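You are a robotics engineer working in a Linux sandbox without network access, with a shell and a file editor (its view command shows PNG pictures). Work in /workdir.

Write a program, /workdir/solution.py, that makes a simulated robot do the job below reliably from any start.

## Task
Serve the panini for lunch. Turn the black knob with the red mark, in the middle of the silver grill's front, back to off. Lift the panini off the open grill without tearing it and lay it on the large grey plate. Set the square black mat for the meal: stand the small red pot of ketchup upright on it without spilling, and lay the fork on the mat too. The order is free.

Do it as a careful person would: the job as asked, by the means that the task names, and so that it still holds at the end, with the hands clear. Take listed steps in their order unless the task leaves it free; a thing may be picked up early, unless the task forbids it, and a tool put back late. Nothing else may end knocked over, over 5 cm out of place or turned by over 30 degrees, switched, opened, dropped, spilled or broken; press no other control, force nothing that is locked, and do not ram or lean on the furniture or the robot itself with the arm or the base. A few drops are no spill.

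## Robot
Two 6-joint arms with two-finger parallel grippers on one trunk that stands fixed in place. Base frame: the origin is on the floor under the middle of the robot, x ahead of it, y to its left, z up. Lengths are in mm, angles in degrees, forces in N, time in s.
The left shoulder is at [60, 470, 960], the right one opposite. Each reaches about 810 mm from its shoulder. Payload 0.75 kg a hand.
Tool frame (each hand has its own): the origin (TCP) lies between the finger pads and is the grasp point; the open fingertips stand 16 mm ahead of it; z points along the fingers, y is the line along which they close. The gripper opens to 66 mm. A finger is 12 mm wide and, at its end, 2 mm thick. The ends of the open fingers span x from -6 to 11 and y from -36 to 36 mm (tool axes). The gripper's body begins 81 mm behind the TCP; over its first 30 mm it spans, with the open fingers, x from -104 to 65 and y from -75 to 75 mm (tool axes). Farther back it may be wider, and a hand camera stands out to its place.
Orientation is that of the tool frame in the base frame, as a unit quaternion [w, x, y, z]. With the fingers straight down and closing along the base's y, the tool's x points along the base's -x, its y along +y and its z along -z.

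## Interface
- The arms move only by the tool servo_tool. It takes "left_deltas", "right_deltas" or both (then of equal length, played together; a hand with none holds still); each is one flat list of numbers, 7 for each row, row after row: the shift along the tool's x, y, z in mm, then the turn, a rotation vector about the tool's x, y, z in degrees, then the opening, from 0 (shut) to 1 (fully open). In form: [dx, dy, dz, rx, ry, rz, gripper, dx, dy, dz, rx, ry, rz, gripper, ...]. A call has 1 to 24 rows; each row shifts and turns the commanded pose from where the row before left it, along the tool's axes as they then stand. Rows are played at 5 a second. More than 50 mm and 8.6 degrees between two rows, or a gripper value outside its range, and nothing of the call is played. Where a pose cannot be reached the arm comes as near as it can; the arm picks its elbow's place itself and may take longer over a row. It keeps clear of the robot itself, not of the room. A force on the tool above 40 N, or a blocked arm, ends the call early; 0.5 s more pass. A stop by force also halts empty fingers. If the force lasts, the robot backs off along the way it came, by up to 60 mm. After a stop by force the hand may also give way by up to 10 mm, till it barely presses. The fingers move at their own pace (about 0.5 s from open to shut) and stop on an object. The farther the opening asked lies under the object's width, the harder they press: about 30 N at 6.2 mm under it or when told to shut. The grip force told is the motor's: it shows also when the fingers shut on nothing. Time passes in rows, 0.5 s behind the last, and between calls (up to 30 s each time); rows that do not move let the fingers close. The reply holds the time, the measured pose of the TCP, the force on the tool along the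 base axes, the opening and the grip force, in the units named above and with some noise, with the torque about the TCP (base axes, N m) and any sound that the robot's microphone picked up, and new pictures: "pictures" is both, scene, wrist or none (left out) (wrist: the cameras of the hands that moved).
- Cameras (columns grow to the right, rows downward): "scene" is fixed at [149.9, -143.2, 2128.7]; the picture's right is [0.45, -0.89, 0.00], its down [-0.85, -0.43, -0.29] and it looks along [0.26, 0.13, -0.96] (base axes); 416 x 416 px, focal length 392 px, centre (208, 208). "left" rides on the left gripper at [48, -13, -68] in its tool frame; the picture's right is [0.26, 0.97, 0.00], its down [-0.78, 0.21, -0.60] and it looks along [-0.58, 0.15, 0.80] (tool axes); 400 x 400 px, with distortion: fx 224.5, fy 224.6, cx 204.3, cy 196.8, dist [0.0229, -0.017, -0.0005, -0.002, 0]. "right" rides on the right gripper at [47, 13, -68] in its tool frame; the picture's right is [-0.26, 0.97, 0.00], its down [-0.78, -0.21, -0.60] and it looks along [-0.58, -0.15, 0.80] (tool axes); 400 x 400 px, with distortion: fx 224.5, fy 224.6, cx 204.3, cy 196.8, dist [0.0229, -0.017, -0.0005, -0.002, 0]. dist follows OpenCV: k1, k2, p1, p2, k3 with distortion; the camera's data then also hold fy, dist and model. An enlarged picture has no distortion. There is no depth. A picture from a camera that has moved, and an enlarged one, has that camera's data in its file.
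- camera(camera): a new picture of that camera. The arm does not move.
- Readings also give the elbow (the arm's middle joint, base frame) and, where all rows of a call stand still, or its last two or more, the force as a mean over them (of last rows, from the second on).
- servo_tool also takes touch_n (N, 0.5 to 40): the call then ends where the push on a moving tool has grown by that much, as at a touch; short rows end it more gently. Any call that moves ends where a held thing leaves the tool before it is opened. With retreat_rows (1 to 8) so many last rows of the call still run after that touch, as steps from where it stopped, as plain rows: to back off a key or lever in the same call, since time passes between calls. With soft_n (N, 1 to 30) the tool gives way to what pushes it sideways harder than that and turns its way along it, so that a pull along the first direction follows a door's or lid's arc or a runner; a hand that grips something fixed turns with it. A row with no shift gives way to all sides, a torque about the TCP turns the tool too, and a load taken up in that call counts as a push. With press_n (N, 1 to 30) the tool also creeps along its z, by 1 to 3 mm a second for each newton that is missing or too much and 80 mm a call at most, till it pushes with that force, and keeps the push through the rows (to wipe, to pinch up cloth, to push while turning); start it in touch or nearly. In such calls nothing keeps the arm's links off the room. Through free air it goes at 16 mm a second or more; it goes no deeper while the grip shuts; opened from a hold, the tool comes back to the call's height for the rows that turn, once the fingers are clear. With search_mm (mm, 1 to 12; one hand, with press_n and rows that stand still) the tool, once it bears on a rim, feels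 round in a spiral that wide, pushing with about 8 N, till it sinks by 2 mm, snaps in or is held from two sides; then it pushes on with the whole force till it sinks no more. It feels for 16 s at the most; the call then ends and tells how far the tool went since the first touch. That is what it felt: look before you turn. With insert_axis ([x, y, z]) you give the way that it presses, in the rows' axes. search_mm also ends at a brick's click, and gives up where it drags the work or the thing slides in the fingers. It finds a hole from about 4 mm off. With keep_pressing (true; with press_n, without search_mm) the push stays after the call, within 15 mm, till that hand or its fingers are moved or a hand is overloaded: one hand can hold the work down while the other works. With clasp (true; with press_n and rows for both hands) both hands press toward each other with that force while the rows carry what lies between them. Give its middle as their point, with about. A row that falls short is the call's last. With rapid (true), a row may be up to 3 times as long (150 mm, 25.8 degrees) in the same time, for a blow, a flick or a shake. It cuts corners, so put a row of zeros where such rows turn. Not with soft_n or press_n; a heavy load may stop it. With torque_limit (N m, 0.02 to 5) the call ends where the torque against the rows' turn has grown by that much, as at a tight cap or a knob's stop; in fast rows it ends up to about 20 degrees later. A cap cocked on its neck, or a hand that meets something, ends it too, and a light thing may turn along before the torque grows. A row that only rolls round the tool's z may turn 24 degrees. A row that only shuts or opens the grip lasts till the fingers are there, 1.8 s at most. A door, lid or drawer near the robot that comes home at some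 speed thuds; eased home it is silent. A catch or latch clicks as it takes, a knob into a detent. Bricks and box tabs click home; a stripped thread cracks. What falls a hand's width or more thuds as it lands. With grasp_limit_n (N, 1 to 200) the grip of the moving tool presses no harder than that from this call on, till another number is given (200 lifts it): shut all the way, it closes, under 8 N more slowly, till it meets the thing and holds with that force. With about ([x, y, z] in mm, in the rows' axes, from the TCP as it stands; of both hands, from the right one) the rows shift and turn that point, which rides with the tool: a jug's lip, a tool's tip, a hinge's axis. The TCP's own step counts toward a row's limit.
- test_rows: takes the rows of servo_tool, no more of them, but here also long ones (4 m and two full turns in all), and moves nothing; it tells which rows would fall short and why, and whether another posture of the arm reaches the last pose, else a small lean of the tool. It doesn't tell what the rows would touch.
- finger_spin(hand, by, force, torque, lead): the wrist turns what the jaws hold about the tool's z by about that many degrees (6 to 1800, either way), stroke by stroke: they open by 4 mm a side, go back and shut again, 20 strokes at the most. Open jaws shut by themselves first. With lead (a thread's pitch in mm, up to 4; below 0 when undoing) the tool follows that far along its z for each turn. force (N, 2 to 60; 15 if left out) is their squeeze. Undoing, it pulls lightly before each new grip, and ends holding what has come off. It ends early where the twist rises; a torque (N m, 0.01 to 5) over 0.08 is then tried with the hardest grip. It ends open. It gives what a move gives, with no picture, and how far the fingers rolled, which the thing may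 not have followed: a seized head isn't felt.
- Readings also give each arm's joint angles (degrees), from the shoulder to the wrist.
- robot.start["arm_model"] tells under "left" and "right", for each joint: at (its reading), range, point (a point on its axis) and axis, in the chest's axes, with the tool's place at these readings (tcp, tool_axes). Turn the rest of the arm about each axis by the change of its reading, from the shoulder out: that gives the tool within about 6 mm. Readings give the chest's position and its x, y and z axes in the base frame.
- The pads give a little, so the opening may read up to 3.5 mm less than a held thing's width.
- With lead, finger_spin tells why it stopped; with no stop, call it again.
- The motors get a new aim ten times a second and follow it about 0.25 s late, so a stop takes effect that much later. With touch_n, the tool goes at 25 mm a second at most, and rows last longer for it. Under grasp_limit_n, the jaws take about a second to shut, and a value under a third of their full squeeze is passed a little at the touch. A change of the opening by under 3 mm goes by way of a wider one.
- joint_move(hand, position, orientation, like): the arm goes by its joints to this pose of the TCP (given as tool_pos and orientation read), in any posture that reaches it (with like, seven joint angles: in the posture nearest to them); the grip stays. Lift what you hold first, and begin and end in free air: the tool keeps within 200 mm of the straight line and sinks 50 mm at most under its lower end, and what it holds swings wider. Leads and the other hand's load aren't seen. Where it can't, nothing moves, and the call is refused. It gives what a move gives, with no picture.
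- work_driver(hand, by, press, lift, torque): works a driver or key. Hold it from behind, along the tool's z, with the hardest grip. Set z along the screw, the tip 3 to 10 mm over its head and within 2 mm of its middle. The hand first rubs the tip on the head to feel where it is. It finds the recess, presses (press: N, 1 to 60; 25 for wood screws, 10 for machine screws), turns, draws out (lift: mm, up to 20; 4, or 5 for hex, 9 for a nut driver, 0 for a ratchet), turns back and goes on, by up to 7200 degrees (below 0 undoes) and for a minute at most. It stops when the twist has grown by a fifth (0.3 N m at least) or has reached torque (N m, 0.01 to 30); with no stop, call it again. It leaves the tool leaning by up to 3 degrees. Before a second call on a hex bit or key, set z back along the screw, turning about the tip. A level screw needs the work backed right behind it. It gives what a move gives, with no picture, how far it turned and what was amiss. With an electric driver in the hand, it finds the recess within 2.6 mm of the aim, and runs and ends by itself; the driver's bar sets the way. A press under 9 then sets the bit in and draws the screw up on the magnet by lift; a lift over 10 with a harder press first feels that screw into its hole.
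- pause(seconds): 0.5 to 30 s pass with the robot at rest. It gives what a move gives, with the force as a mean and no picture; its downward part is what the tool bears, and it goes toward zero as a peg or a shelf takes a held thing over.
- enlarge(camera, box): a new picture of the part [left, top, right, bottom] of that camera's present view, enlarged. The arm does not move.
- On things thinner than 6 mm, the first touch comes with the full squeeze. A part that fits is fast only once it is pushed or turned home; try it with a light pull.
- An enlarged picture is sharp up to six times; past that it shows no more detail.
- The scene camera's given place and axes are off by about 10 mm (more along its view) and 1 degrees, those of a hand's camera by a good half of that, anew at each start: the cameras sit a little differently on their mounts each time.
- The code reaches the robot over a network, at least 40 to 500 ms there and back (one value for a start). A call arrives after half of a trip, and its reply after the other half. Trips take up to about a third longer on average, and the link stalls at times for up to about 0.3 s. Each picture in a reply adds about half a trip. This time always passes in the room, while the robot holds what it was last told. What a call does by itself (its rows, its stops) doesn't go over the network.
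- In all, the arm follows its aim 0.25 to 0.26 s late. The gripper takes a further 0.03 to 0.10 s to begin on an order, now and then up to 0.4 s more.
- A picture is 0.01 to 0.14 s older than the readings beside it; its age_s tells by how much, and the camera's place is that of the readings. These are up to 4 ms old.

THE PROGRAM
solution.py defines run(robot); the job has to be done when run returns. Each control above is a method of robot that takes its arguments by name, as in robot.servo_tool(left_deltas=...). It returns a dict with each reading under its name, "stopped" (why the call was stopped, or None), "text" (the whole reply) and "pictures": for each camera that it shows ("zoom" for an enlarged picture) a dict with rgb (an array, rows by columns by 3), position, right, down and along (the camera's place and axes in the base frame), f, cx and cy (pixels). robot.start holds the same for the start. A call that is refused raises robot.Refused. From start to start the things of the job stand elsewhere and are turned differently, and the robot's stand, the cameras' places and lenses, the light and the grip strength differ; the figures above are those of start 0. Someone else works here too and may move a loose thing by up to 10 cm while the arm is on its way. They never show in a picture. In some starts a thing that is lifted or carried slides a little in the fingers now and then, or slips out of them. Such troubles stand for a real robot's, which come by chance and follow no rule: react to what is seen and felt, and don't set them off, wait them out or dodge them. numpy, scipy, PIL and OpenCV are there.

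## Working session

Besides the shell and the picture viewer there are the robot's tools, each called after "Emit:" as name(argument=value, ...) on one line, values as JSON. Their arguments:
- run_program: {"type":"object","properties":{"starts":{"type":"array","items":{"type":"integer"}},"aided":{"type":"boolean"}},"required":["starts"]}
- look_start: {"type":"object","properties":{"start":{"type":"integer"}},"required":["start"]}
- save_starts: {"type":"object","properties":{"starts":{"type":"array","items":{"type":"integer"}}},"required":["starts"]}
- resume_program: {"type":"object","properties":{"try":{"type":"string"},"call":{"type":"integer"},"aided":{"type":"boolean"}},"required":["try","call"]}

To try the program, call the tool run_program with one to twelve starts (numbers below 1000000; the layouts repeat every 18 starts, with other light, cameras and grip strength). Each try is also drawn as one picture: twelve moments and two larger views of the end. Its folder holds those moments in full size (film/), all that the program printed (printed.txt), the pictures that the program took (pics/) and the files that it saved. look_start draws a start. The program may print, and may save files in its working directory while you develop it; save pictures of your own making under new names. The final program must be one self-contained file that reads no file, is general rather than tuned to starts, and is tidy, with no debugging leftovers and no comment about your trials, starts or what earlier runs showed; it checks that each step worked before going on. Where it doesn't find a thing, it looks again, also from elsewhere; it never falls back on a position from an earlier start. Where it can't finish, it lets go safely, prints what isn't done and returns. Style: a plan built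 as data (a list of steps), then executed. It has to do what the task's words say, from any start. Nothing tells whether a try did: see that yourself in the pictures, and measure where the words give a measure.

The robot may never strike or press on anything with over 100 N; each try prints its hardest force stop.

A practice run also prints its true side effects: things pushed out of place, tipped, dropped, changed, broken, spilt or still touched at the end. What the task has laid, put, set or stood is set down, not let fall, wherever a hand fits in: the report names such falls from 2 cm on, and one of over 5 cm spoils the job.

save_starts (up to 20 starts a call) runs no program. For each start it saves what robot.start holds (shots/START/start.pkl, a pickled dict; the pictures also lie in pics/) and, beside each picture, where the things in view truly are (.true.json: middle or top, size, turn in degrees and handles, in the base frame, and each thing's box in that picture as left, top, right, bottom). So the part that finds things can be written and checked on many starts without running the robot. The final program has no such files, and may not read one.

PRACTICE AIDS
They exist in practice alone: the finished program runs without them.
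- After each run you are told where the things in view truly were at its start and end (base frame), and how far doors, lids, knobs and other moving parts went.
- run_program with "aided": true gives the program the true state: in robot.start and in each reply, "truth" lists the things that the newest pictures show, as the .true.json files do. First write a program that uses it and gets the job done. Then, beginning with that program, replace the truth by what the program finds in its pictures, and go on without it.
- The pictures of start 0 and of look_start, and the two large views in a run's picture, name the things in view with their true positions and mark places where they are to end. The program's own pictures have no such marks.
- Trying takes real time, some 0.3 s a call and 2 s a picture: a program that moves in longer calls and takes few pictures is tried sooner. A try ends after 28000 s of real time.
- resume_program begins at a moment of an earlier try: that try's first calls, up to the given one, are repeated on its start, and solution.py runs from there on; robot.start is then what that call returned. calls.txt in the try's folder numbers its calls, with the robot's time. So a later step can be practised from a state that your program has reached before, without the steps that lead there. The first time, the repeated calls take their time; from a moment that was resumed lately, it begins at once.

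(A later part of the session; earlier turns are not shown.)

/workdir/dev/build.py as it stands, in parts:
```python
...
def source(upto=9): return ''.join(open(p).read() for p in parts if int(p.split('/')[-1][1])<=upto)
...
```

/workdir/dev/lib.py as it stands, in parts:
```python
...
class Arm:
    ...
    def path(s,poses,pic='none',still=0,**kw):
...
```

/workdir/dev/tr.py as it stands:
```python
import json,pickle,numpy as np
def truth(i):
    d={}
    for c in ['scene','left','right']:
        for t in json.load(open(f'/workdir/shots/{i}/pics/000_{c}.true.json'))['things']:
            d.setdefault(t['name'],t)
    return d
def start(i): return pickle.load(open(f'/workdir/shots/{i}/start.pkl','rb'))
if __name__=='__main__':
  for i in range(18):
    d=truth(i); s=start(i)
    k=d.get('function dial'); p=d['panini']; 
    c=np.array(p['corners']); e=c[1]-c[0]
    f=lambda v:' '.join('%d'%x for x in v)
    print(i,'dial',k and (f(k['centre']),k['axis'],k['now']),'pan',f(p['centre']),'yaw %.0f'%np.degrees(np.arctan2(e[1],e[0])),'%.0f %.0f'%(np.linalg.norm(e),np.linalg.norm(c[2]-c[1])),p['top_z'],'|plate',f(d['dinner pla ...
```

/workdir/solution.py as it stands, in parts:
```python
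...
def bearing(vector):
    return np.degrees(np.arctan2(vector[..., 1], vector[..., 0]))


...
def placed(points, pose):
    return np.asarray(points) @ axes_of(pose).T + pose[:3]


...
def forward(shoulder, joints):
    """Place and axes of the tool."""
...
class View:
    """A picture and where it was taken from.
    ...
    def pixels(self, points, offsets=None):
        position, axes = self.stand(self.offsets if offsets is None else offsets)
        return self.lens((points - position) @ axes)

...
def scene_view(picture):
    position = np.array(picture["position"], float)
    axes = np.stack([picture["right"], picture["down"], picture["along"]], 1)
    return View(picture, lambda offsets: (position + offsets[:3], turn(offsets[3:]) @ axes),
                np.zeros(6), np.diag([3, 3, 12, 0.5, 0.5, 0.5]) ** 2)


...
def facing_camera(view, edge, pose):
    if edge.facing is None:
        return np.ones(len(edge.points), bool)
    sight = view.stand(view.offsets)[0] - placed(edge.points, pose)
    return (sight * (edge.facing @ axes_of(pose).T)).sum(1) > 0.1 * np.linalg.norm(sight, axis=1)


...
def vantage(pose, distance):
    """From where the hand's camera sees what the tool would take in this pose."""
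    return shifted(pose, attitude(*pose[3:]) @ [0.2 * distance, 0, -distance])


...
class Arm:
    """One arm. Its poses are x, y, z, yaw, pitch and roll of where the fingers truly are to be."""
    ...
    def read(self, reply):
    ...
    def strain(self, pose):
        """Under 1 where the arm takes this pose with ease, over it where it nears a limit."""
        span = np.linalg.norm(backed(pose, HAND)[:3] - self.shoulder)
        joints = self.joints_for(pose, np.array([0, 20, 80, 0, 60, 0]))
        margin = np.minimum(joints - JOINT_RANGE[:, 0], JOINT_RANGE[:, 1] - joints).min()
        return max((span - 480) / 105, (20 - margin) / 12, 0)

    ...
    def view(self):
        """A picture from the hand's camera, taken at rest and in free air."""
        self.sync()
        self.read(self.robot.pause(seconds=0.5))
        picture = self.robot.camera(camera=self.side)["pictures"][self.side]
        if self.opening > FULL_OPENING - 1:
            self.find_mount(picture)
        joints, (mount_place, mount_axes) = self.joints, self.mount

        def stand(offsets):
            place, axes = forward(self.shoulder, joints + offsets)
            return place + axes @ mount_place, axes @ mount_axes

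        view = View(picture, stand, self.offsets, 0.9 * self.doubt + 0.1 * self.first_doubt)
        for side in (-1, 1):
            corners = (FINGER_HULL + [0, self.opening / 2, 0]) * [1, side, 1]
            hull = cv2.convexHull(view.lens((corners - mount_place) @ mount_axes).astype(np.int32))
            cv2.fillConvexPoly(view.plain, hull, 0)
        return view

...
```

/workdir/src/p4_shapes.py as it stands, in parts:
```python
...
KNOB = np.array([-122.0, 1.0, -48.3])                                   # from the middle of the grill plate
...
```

```bash
cd /workdir && cat src/p8_mat.py src/p9_plan.py; cat dev/build.py; cat dev/kin.py; ls dev runs | head -100
```

```text
# ---------------------------------------------------------------- the pot and the fork

@dataclass
class Hold:
    """A way to take a thing: the tool's pose in the thing's frame."""
    place: np.ndarray
    yaw: float
    pitch: float

    def at(self, poses):
        x, y, z = self.place
        yaws = poses[..., 3]
        places = poses[..., :3] + x * heading(yaws) + y * heading(yaws + 90) + z * UP
        return np.concatenate([places, np.stack(np.broadcast_arrays(yaws + self.yaw, self.pitch, 0), -1)], -1)


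def hold(pads, yaw, pitch):
    return Hold(pads - attitude(yaw, pitch) @ [2.5, 0, 9], yaw, pitch)


def pot_holds():
    """By the wall, one finger inside and well over the ketchup."""
    return [hold(42 * heading(yaw + side) + 35 * UP, yaw, pitch)
            for yaw in range(0, 360, 20) for side in (-90, 90) for pitch in (80, 70, 60, 52)]


def fork_holds():
    """Across the handle near the middle, the fingertips down on the counter."""
    return [hold([-14, 0, 7 * np.sin(np.radians(pitch)) + 5 * np.cos(np.radians(pitch)) - 1], yaw, pitch)
            for yaw in (0, 180) for pitch in (85, 75, 65, 57, 50)]


def awkwardness(kitchen, arm, thing, poses):
    """How hard it is for an arm to be at these poses; its camera, under the wrist, must clear the things."""
    poses[..., 3] = bearing(poses[..., :3] - arm.shoulder) + wrap(poses[..., 3] - bearing(poses[..., :3] - arm.shoulder))
    strain = arm.strain(poses)
    pitch = np.radians(poses[..., 4:5])
    camera = poses[..., :3] + (75 * np.sin(pitch) - 65 * np.cos(pitch)) * UP - 90 * heading(poses[..., 3])
    bumps = [(other.gap(camera[..., None, :], np.array([45])) < 0) & (camera[..., 2] < COUNTER + other.top + 12)
             for other in obstacles(kitchen, thing)]
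    return strain + 10 * (strain - 0.9).clip(0) + 5 * np.sum(bumps, 0)


def obstacles(kitchen, thing):
    return [other for other in (kitchen.grill, kitchen.plate, kitchen.pot, kitchen.fork)
            if other is not thing and other.pose is not None]


def margin_on_mat(mat, middles, radii):
    return (MAT_HALF - np.abs(relative(middles, mat)[..., :2]) - radii[:, None]).min((-1, -2))


def free_spots(kitchen, thing):
    """Poses for a thing on the mat and their cost: clear of the edges and the other thing, squarely if it can be."""
    mat = kitchen.mat.pose
    x, y, yaw = np.mgrid[-100:101:12.5, -100:101:12.5, 0:360:15].reshape(3, -1)
    spots = np.c_[placed(np.c_[x, y, 0 * x], mat), mat[3] + yaw]
    middles, radii = thing.footprint(spots)
    margins = [margin_on_mat(mat, middles, radii)] + [other.gap(middles, radii) for other in obstacles(kitchen, thing)]
    costs = 8 * np.exp(-np.array(margins).clip(-99) / 14).sum(0)
    if thing is kitchen.fork:
        off_middle = flat_distance(middles, mat).min(-1)
        costs += 0.4 * (yaw % 90 != 0) + np.exp(-off_middle / 40)
    return spots[costs < 6], costs[costs < 6]


def best_release(kitchen, arm, thing, grip, spots):
    poses, costs = spots
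    releases = grip.at(poses)
    costs = costs + awkwardness(kitchen, arm, thing, releases)
    costs += np.abs(releases[:, 3] - grasp_pose(arm, thing, grip)[3]) / 300
    return costs.min(), releases[costs.argmin()], poses[costs.argmin()]


def grasp_pose(arm, thing, grip):
    pose = grip.at(thing.pose)
    azimuth = bearing(pose[:3] - arm.shoulder)
    return tool_pose(pose, azimuth + wrap(pose[3] - azimuth), pose[4])


def best_hold(kitchen, thing, holds, arms):
    spots = free_spots(kitchen, thing)
    if not len(spots[0]):
        raise Trouble(f"there is no room for the {thing.name} on the mat")
    options = []
    for arm, grip in itertools.product(arms, holds):
        grasp = grasp_pose(arm, thing, grip)
        cost = awkwardness(kitchen, arm, thing, grasp) + (90 - grip.pitch) / 50
        cost += abs(grasp[3] - bearing(grasp[:3] - arm.shoulder)) / 200
        if cost < 4:
            options.append((cost + best_release(kitchen, arm, thing, grip, spots)[0], arm, grip))
    if not options:
        raise Trouble(f"the {thing.name} is out of reach")
    return min(options, key=lambda option: option[0])[1:]


def close_in(kitchen, arm, thing, holds):
    """Comes nearer look by look, and starts over if the thing has been moved; gives the hold to use."""
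    for _ in range(4):
        arm.overlook(thing.pose, 210)
        kitchen.measure(arm, thing)
        _, grip = best_hold(kitchen, thing, holds, [arm])
        for distance in (115, 55):
            before = thing.pose
            arm.travel(vantage(grasp_pose(arm, thing, grip), distance))
            if not kitchen.see_from_hand(arm, thing, arm.view(), before, 120):
                break
            swing = wrap(thing.pose[3] - before[3], 180)
            thing.pose[3] = before[3] + swing
            if flat_distance(thing.pose, before) > 25 or abs(swing) > 12:
                break
        else:
            return grip
    raise Trouble(f"the {thing.name} cannot be made out from close by")


def carrying_height(kitchen, thing, start, end):
    """How far to lift a thing so that it clears what lies along its way."""
    middles, radii = thing.footprint(np.linspace(start, end, 20))
    tops = [other.top + 6 for other in obstacles(kitchen, thing) if other.gap(middles, radii).min() < 30]
    return max(tops + [11]) + 20


def put_on_mat(kitchen, thing, holds, gap):
    kitchen.need(kitchen.mat, thing)
    arm = kitchen.use(best_hold(kitchen, thing, holds, kitchen.arms)[0])
    if kitchen.mat.measured_by is not arm:
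        arm.overlook(kitchen.mat.pose, 280)
        kitchen.measure(arm, kitchen.mat)
    grip = close_in(kitchen, arm, thing, holds)
    grasp = grasp_pose(arm, thing, grip)
    arm.move(backed(grasp, 40), pace=20, grip=gap / FULL_OPENING)
    arm.move(grasp, pace=8)
    arm.set_grip(0.0, grasp_limit_n=200)
    if not 1.5 < arm.opening < 20:
        raise Trouble(f"the fingers have not got the {thing.name}")

    for _ in range(2):
        kitchen.check_on(kitchen.mat)
        _, release, spot = best_release(kitchen, arm, thing, grip, free_spots(kitchen, thing))
        end = np.r_[spot[:3], thing.pose[3] + release[3] - grasp[3]]
        z = grasp[2] + carrying_height(kitchen, thing, thing.pose[:4], end)
        arm.move(raised(arm.pose, z), pace=8)
        arm.move(raised(release, z), pace=15)
    arm.move(shifted(release, -2 * UP), pace=6)
    arm.set_grip((arm.opening + 18) / FULL_OPENING)
    arm.move(backed(arm.pose, 45), pace=12)
    arm.move(shifted(arm.pose, 50 * UP))


def is_on_mat(kitchen, thing):
    if thing.in_scene is None or kitchen.mat.in_scene is None:
        return False
    return margin_on_mat(kitchen.mat.in_scene, *thing.footprint(thing.in_scene)) > 3


# ---------------------------------------------------------------- the plan

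@dataclass
class Step:
    name: str
    act: Callable
    is_done: Callable


PLAN = [
    Step("turn the grill's knob to off", turn_knob_off, knob_is_off),
    Step("lay the panini on the plate", serve_panini, panini_is_served),
    Step("lay the fork on the mat",
         lambda kitchen: put_on_mat(kitchen, kitchen.fork, fork_holds(), gap=44),
         lambda kitchen: is_on_mat(kitchen, kitchen.fork)),
    Step("stand the pot of ketchup on the mat",
         lambda kitchen: put_on_mat(kitchen, kitchen.pot, pot_holds(), gap=36),
         lambda kitchen: is_on_mat(kitchen, kitchen.pot)),
]
TRIES = 4


def let_go(arm):
    """Sets down what the hand may hold, opens it and draws it clear."""
    if arm.pose[2] >= CLEAR and arm.grip > 0:
        return
    if arm.grip == 0 and arm.opening > 1.5:
        arm.attempt(raised(arm.pose, COUNTER + 15), pace=5, touch_n=8)
    arm.set_grip(max(arm.grip, min((arm.opening + 20) / FULL_OPENING, 1.0)))
    arm.attempt(backed(arm.pose, 50), pace=12)
    arm.attempt(raised(arm.pose, max(arm.pose[2], CLEAR)), pace=20)


def carry_out(step, kitchen):
    for _ in range(TRIES):
        if step.is_done(kitchen):
            return
        try:
            step.act(kitchen)
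        except (Trouble, kitchen.robot.Refused) as trouble:
            print(f"{step.name}: {trouble}")
            for arm in kitchen.arms:
                let_go(arm)
        kitchen.survey()


def run(robot):
    kitchen = Kitchen(robot)
    kitchen.survey()
    for step in PLAN:
        carry_out(step, kitchen)
    undone = [step.name for step in PLAN if not step.is_done(kitchen)]
    print("Not done: " + "; ".join(undone) if undone else "The panini is served.")
import sys,glob
parts=sorted(glob.glob('/workdir/src/p*.py'))
def source(upto=9): return ''.join(open(p).read() for p in parts if int(p.split('/')[-1][1])<=upto)
if __name__=='__main__':
    s=source()+''.join('\n\n'+open(f).read() for f in sys.argv[1:])
    open('/workdir/solution.py','w').write(s)
# kinematic dry run with true poses: joint margins along every path
exec(open('/workdir/dev/data.py').read())
from tr import truth,start
class KR:
    Refused=KeyError
    def __init__(s,i): s.start=start(i)
def dry(i,verbose):
    T=truth(i); tp=true_poses(T); tp['grill']-=[7,1,0,0,0,0]
    k=Kitchen(KR(i)); log=[]
    for t in k.things: t.pose=tp[t.name].copy(); t.in_scene=t.pose.copy()
    def follow(self,poses,grips,**o):
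        worst=[99,0,99,0]
        for p in poses:
            q=self.joints_for(p,self.aim); span=np.linalg.norm(backed(p,HAND)[:3]-self.shoulder)
            worst=[min(worst[0],abs(q[4])),max(worst[1],abs(q-self.aim).max()),min(worst[2],np.minimum(q-JOINT_RANGE[:,0],JOINT_RANGE[:,1]-q).min()),max(worst[3],span)]; self.aim=q
        self.pose,self.grip=poses[-1],grips[-1]; self.opening=self.grip*66 if self.grip else 15
        import traceback; f=[x for x in traceback.extract_stack() if x.name not in('follow','attempt','move','travel','overlook','set_grip')][-1]
        if worst[0]<9 or worst[1]>25 or worst[2]<5 or worst[3]>590 or verbose: print('   ',self.side,f.name,f.lineno,self.pose.round(),'q',q.round(),'minq5 %d step %d margin %d span %d'%tuple(worst))
    Arm.follow=follow; Arm.view=lambda s:None
    Kitchen.see_from_hand=lambda *a:True; Kitchen.check_on=lambda *a:None
    ang=iter([80,38,0])
    def rk(k,arm): arm.move(vantage(knob_pose(k.grill.pose,0),55),grip=1.); k.knob_angle=next(ang)
    globals()['read_knob']=rk
    def df(k,arm,m,d,depth): DF(k,arm,m,d,depth); k.panini.pose[0]-=d-5
    globals()['draw_forward']=df
    def br(k,arm,thing,grip,spots): r=BR(k,arm,thing,grip,spots); last[:]=[thing,r,grip,arm]; return r
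    globals()['best_release']=br; last=[]
    for a in k.arms: a.park()
    for st in PLAN:
        t=time.time(); st.act(k)
        if 'mat' in st.name:
            th,r,g,arm=last; print(i,th.name,arm.side,'%.1fs'%(time.time()-t),'grasp',grasp_pose(arm,th,g).round(),'cost %.1f'%r[0],'rel',r[1][3].round(),relative(r[2],k.mat.pose)[:2].round(),'margin %d'%margin_on_mat(k.mat.pose,*th.footprint(r[2]))); th.pose=np.r_[r[2],0,0]
        for a in k.arms: a.park()
DF=draw_forward;BR=best_release
for i in ([int(x) for x in sys.argv[1:]] or range(18)): dry(i,len(sys.argv)==2)
dev:
__pycache__
build.py
bundle.py
bundle2.py
data.py
err.pkl
err.py
err2.py
fing.pkl
fing.py
fitlag.py
fm.py
gather.py
geo.py
kin.py
lib.py
mk.py
mont.py
ov.py
pm.pkl
pm.py
pm2.pkl
pm2.py
sceneoff.pkl
t1.py
t2.py
t3.py
tr.py
vis.py

runs:
002_start1
003_start0
004_start0
005_start0
005_start22
005_start3
006_start3
007_start3
008_start3
009_start3
010_start0
010_start16
010_start3
011_start2
012_start2
013_start3
014_start3
015_start3
016_start3
017_start3
018_start18
018_start33
019_start19
019_start23
019_start24
019_start25
019_start29
019_start32
```

```bash
cd /workdir && cat dev/data.py dev/gather.py dev/tr.py dev/mk.py; ls runs/019_start19 runs/019_start19/*/ | head -60; cat runs/019_start19/calls.txt | head
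```

```text
import sys,glob,pickle,time; sys.path.insert(0,'/workdir/dev')
from build import source
exec(source())
np.set_printoptions(suppress=True,precision=1,linewidth=170)
DATA={int(f.split('start')[1].split('/')[0]):pickle.load(open(f,'rb')) for f in sorted(glob.glob('/workdir/runs/01[89]*/data.pkl'))}
def grid_show(ims,cols,scale=1,name='a'):
    ims=list(ims)
    while len(ims)%cols: ims.append(ims[0]*0)
    im=np.vstack([np.hstack(ims[i:i+cols]) for i in range(0,len(ims),cols)])
    cv2.imwrite(f'/workdir/v/{name}.png',cv2.resize(np.ascontiguousarray(im[:,:,::-1]).astype(np.uint8),None,fx=scale,fy=scale,interpolation=cv2.INTER_AREA))
def top(view,c,half,cell=1.0,yaw=0):
    s=np.arange(-half,half,cell); g=np.stack(np.broadcast_arrays(-s[:,None],-s,0.),-1)@turn([0,0,yaw]).T+c
    return sample(view.rgb,view.pixels(g))
def TP(T,n): return np.array(T[n].get('centre') or T[n]['top'],float)
def true_poses(T):
    P=lambda n,z,dy=0: np.r_[TP(T,n)[:2],z,T[n].get('yaw',0)+dy,0,0]
    g=P('panini',1004)+[42,70,0,0,0,0]
    return dict(mat=P('table mat',916),plate=P('dinner plate',917),pot=P('ramekin',910),grill=g,fork=P('fork',910),panini=P('panini',1004,-48))
def draw(view,shape,pose,offsets=None,im=None,sc=1,col=(0,255,0)):
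    if im is None: im=cv2.resize(view.picture['rgb'],None,fx=sc,fy=sc,interpolation=cv2.INTER_CUBIC).copy()
    for e in shape.edges:
        for u,v in view.pixels(placed(e.points,pose),offsets)[facing_camera(view,e,pose)]: cv2.circle(im,(int((u+.5)*sc),int((v+.5)*sc)),1,col,-1)
    return im
class Fake:
    def __init__(s,start): s.start=start
    def pause(s,**k): pass
    def camera(s,camera): return dict(pictures={camera:s.pic})
def replay(d):
    r=Fake(d['start']); A={h:Arm(r,h) for h in('left','right')}
    for a in A.values(): a.read=lambda x:None; a.synced=True
    for e in d['D']:
        a=A[e['h']]; a.joints=e['q']; a.opening=e['w']; r.pic=e['pic']; yield a,e,a.view()
import pickle
def run(robot):
    T={t['name']:t for t in robot.start['truth']}
    L,R=Arm(robot,'left'),Arm(robot,'right'); D=[]
    for a in (L,R):
        a.sync(); a.move(np.array([200,680*a.outward,1190,50*a.outward,90,0.]),pace=45)
    m=mosaic(robot); T.update({t['name']:t for t in L.reply.get('truth') or []})
    def shot(a,tag,pose):
        a.move(pose,pace=40); v=a.view(); D.append(dict(h=a.side,tag=tag,pic=v.picture,q=a.joints,w=a.opening,pose=pose))
    def far(a,P,b):
        for pitch in (70,65,60,55,50,45):
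            p=vantage(tool_pose(P,bearing(P-a.shoulder),pitch),b)
            if a.strain(p)<0.9: break
        return p
    P=lambda n:np.array(T[n].get('centre') or T[n]['top'],float)
    try:
        shot(L,'mat',far(L,P('table mat'),280))
        shot(L,'fork',far(L,P('fork'),200))
        y=T['fork']['yaw']; az=bearing(P('fork')-L.shoulder); g=tool_pose(P('fork')-27*heading(y)+[0,0,3],az+wrap(y-az,180),75)
        shot(L,'fork',vantage(g,120)); shot(L,'fork',vantage(g,60))
        L.move(raised(L.pose,1100)); shot(L,'pot',far(L,P('ramekin'),200))
        az=bearing(P('ramekin')-L.shoulder); g=tool_pose(P('ramekin')+41*heading(az+90)+[0,0,20],az,65 if flat_distance(P('ramekin'),L.shoulder)<600 else 50)
        shot(L,'pot',vantage(g,110)); shot(L,'pot',vantage(g,55))
        L.move(raised(L.pose,1150),np.array([200,680,1190,50,90,0.]),pace=45)
        shot(R,'plate',far(R,P('dinner plate'),260))
        K=P('panini')-[96,-69,67]
        shot(R,'grill',far(R,K+[60,0,40],260))
        g=tool_pose(K,0,40); shot(R,'knob',vantage(g,130)); shot(R,'knob',vantage(g,55))
        R.move(vantage(g,130)); R.move(raised(R.pose,1120))
        g=tool_pose(P('panini')+[-12,0,25],bearing(P('panini')-R.shoulder),38)
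        shot(R,'panini',shifted(vantage(g,130),[0,0,40])); shot(R,'panini',shifted(vantage(g,60),[0,0,20]))
    except Trouble as e: print(e)
    print([D[i]['tag'] for i in range(len(D))].__len__(),L.mount[0],R.mount[0])
    pickle.dump(dict(D=D,start=robot.start,mosaic=m.picture,T=T),open('data.pkl','wb'))
import json,pickle,numpy as np
def truth(i):
    d={}
    for c in ['scene','left','right']:
        for t in json.load(open(f'/workdir/shots/{i}/pics/000_{c}.true.json'))['things']:
            d.setdefault(t['name'],t)
    return d
def start(i): return pickle.load(open(f'/workdir/shots/{i}/start.pkl','rb'))
if __name__=='__main__':
  for i in range(18):
    d=truth(i); s=start(i)
    k=d.get('function dial'); p=d['panini']; 
    c=np.array(p['corners']); e=c[1]-c[0]
    f=lambda v:' '.join('%d'%x for x in v)
    print(i,'dial',k and (f(k['centre']),k['axis'],k['now']),'pan',f(p['centre']),'yaw %.0f'%np.degrees(np.arctan2(e[1],e[0])),'%.0f %.0f'%(np.linalg.norm(e),np.linalg.norm(c[2]-c[1])),p['top_z'],'|plate',f(d['dinner plate']['centre']),f(d['dinner plate']['size']),'|ram',f(d['ramekin']['centre']),f(d['ramekin']['size']),'|mat',f(d['table mat']['top']),d['table mat']['yaw'],'|fork',f(d['fork']['centre']),d['fork']['yaw'],f(d['fork']['size']),[n for n in d if n not in('function dial','panini','dinner plate','ramekin','table mat','fork')])
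import sys,cv2,numpy as np,os
# mk.py out cols scale files...
out,cols,sc=sys.argv[1],int(sys.argv[2]),float(sys.argv[3])
ims=[]
for f in sys.argv[4:]:
    im=cv2.imread(f); im=cv2.resize(im,(int(400*sc),int(400*sc)),interpolation=cv2.INTER_CUBIC if sc>=1 else cv2.INTER_AREA)
    cv2.putText(im,f.split('/')[1][:16]+' '+os.path.basename(f)[:-4] if f.count('/')>1 else f,(4,14),0,0.45,(0,255,255),1); ims.append(im)
while len(ims)%cols: ims.append(ims[0]*0)
cv2.imwrite('/workdir/v/'+out+'.png',np.vstack([np.hstack(ims[i:i+cols]) for i in range(0,len(ims),cols)]))
runs/019_start19:
calls.txt
data.pkl
film
film.png
pics
printed.txt
solution.py

runs/019_start19/film/:
00_0s.png
01_6s.png
02_6s.png
03_11s.png
04_16s.png
05_22s.png
06_35s.png
07_41s.png
08_46s.png
09_51s.png
10_57s.png
11_58s.png

runs/019_start19/pics/:
000_left.json
000_left.png
000_right.json
000_right.png
000_scene.json
000_scene.png
006_scene.json
006_scene.png
007_zoom.json
007_zoom.png
008_zoom.json
008_zoom.png
009_zoom.json
009_zoom.png
010_zoom.json
010_zoom.png
011_zoom.json
011_zoom.png
012_zoom.json
012_zoom.png
013_zoom.json
013_zoom.png
014_zoom.json
014_zoom.png
015_zoom.json
015_zoom.png
019_left.json
019_left.png
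022_left.json
022_left.png
026_left.json
026_left.png
029_left.json
029_left.png
034_left.json
034_left.png
1 0.8 s joint_move
2 2.8 s servo_tool
3 3.6 s joint_move
4 5.6 s servo_tool
5 5.7 s camera
6 5.8 s enlarge
7 5.9 s enlarge
8 6.0 s enlarge
9 6.2 s enlarge
10 6.3 s enlarge
```

```bash
cd /workdir && python - <<'E'
import re
p='src/p8_mat.py'; s=open(p).read()
s=s.replace("""        cost += abs(grasp[3] - bearing(grasp[:3] - arm.shoulder)) / 200
""","""        cost += abs(grasp[3] - bearing(grasp[:3] - arm.shoulder)) / 200
        cost += 5 * (arm.strain(vantage(grasp, 115)) - 1).clip(0)
""")
open(p,'w').write(s)
E
cat > dev/debug.py <<'E'
import pickle,traceback,time
np.set_printoptions(suppress=True,precision=1,linewidth=200)
_LOG=open('log.txt','w'); _N=[0,0.0]; _SEEN=[]
def _log(*a): print('%3d %5.1f'%tuple(_N),*a,file=_LOG,flush=True)
class _Proxy:
    def __init__(s,r): s.r=r; s.start=r.start; s.Refused=r.Refused
    def __getattr__(s,n):
        f=getattr(s.r,n)
        def g(**k):
            out=f(**k); _N[0]+=1; _N[1]=out.get('clock',_N[1])
            if out.get('sound') or 'sound' in out.get('text','').lower(): _log('SOUND',out.get('sound'),[l for l in out['text'].split('\n') if 'sound' in l.lower()])
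            if out.get('stopped'): _log('STOP',out['stopped'])
            s.last=out
            return out
        return g
def _caller(skip):
    f=[x for x in traceback.extract_stack() if x.name not in skip and not x.name.startswith('_')][-1]; return f'{f.name}:{f.lineno}'
_follow0=Arm.follow
def _follow(self,poses,grips,**o):
    r=_follow0(self,poses,grips,**o); rp=self.reply
    _log(self.side[0],_caller(('follow','attempt','move','travel','overlook','set_grip')),np.round(poses[-1]),'off',self.place-poses[-1][:3],'w %.1f/%.0f g %.1f'%(self.opening,grips[-1]*66,rp[self.side+'_grasp_force']),'F',np.round(rp[self.side+'_ft_force']),r or '')
    return r
Arm.follow=_follow
_rec0=recognise
def recognise(view,shape,around,reach,*a,**k):
    t=time.time(); s=_rec0(view,shape,around,reach,*a,**k); name=[n for n,v in globals().items() if v is shape][0]
    _log('   SEE#%d'%len(_SEEN),name,'scene' if 'dist' not in view.picture else 'hand','%.2f'%s.support,s.pose[:4],'from',np.round(around[:4]),'offs',s.offsets,'%.1fs'%(time.time()-t))
    cl=dict(zip(view.stand.__code__.co_freevars,[c.cell_contents for c in view.stand.__closure__]))
    if 'self' in cl: cl['shoulder']=cl.pop('self').shoulder
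    _SEEN.append(dict(picture=view.picture,plain=view.plain>0,cl=cl,offsets=view.offsets,doubt=view.doubt,shape=name,around=np.array(around),reach=reach,a=a,k=k,pose=s.pose.copy(),support=s.support,soff=s.offsets,call=_N[0]))
    return s
_rk0=read_knob
def read_knob(*a):
    r=_rk0(*a); _log('   KNOB %.1f'%a[0].knob_angle); return r
_run0=run
def run(robot):
    try: _run0(_Proxy(robot))
    except BaseException: _log(traceback.format_exc()); raise
    finally: pickle.dump(_SEEN,open('seen.pkl','wb'))
_print0=print
def print(*a,**k):
    _print0(*a,**k)
    if 'file' not in k: _log('PRINT',*a)
E
cat > dev/seen.py <<'E'
# seen.py RUNDIR [indices]: overlays of the sightings
import sys,glob,pickle,time; sys.path.insert(0,'/workdir/dev')
from build import source
exec(source())
np.set_printoptions(suppress=True,precision=1,linewidth=170)
def load(run): return pickle.load(open(glob.glob(f'/workdir/runs/*{run}*/seen.pkl')[-1],'rb'))
def mkview(e):
    cl=e['cl']
    if 'shoulder' in cl:
        def stand(o):
            p,a=forward(cl['shoulder'],cl['joints']+o); return p+a@cl['mount_place'],a@cl['mount_axes']
        v=View(e['picture'],stand,e['offsets'],e['doubt'])
    else: v=scene_view(e['picture'])
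    v.plain=e['plain'].astype(np.float32); return v
def draw(view,shape,pose,offsets=None,im=None,sc=1,col=(0,255,0)):
    if im is None: im=cv2.resize(view.picture['rgb'],None,fx=sc,fy=sc,interpolation=cv2.INTER_CUBIC).copy()
    for e in shape.edges:
        for u,v in view.pixels(placed(e.points,pose),offsets)[facing_camera(view,e,pose)]: cv2.circle(im,(int((u+.5)*sc),int((v+.5)*sc)),1,col,-1)
    return im
def grid_show(ims,cols,scale=1,name='a'):
    ims=list(ims)
    while len(ims)%cols: ims.append(ims[0]*0)
    im=np.vstack([np.hstack(ims[i:i+cols]) for i in range(0,len(ims),cols)])
    cv2.imwrite(f'/workdir/v/{name}.png',cv2.resize(np.ascontiguousarray(im[:,:,::-1]).astype(np.uint8),None,fx=scale,fy=scale,interpolation=cv2.INTER_AREA))
def overlay(e,label,size=400,pose=None,off=None):
    v=mkview(e); sh=globals()[e['shape']]; pose=e['pose'] if pose is None else pose; off=e['soff'] if off is None else off
    im=draw(v,sh,pose,off)
    if len(im)>800:
        u,w=np.clip(v.pixels(pose[:3]).astype(int)-200,0,len(im)-400); im=im[w:w+400,u:u+400]
    im=cv2.resize(im,(size,size)); cv2.putText(im,label,(3,13),0,0.45,(255,255,0),1); return im
if __name__=='__main__':
    S=load(sys.argv[1]); idx=[int(x) for x in sys.argv[2:]] or [i for i,e in enumerate(S) if 'shoulder' in e['cl']]
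    grid_show([overlay(S[i],'#%d %s %.2f'%(i,S[i]['shape'],S[i]['support'])) for i in idx],min(len(idx),5 if len(idx)>12 else 4),0.8 if len(idx)>12 else 1)
E
python dev/kin.py 15 3 | cut -c1-200; python dev/build.py dev/debug.py; python -c "import ast;ast.parse(open('solution.py').read())"
```

```text
15 fork left 0.1s grasp [431. 292. 926.  37.  50.   0.] cost 3.1 rel -24.0 [-38.  62.] margin 25
    left park 603 [ 200.  680. 1190.   50.   90.    0.] q [ 56. -15.  81.  -0. 115.   6.] minq5 59 step 22 margin 11 span 605
15 pot right 0.5s grasp [ 332. -109.  954.   56.   52.    0.] cost 1.0 rel 56.0 [-63. -62.] margin 37
3 fork left 0.1s grasp [488. 466. 927.  37.  65.   0.] cost 0.5 rel 4.0 [ 0. 75.] margin 52
3 pot left 0.7s grasp [282. 196. 954. -61.  60.   0.] cost 0.4 rel -56.0 [-50. -38.] margin 55
```

Emit:
run_program(starts=[21])

```text
start 21: the program ran to its end; ended at 315 s after 232 calls; force stops 1, the hardest at 40 N; side effects: none; picture: runs/020_start21/film.png
truly, at the start (base frame, mm): function dial middle [622.0, -298.0, 957.0], turned to 80.5 degrees (shut 0.0, open 80.0); panini middle [718.0, -368.0, 1024.0]; dinner plate middle [394.0, -169.0, 922.0], turned 84.0 degrees; ramekin middle [320.0, 214.0, 933.0], turned -1.0 degrees; table mat top [586.0, 177.0, 916.0], turned 4.0 degrees; fork middle [500.0, 475.0, 921.0], turned 37.0 degrees; plastic board middle [500.0, 700.0, 915.0], turned 0.0 degrees; heat dial middle [622.0, -370.0, 956.0], turned to 216.0 degrees (shut 0.0, open 216.0)
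truly, at the end (base frame, mm): function dial middle [622.0, -298.0, 957.0], turned to -4.9 degrees (shut 0.0, open 80.0); panini middle [386.0, -173.0, 936.0]; dinner plate middle [394.0, -169.0, 922.0], turned 84.0 degrees; ramekin middle [540.0, 134.0, 939.0], turned 2.0 degrees; table mat top [585.0, 179.0, 916.0], turned 4.0 degrees; fork middle [559.0, 247.0, 927.0], turned 3.0 degrees; plastic board middle [500.0, 700.0, 915.0], turned 0.0 degrees
truly, parts that move: function dial turns from 0 (shut) to 80 (open) degrees: 80.5 at the start, -5.6 to 80.5 on the way, -4.9 at the end; heat dial turns from 0 (shut) to 216 (open) degrees: 216 at the start, 216 to 216 on the way, 216 at the end; upper grill plate turns from 0 (shut) to 21 (open) degrees: 3.7 at the start, 0.7 to 3.7 on the way, 0.7 at the end; grill lid turns from 0 (shut) to 90 (open) degrees: 90 at the start, 90 to 90 on the way, 90 at the end; kettle switch turns from 0 (shut) to 14 (open) degrees: 0 at the start, 0 to 0 on the way, 0 at the end; drip drawer slides from 0 (shut) to 95 (open) mm: 0 at the start, 0 to 0 on the way, 0 at the end; microwave power dial turns from 0 (shut) to 180 (open) degrees: 180 at the start, 180 to 180 on the way, 180 at the end; microwave timer dial turns from 0 (shut) to 300 (open) degrees: 0 at the start, 0 to 0 on the way, 0 at the end
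lay the panini on the plate: the right arm was stopped: stopped in row 2 (right hand): the force on the tool passed its limit at 40 N (the readings are from after the stop); the commanded pose is now the measured one
lay the fork on the mat: the left arm was stopped: stopped in row 10 (left hand): the held thing left the tool; the commanded pose is now the measured one
The panini is served.
```

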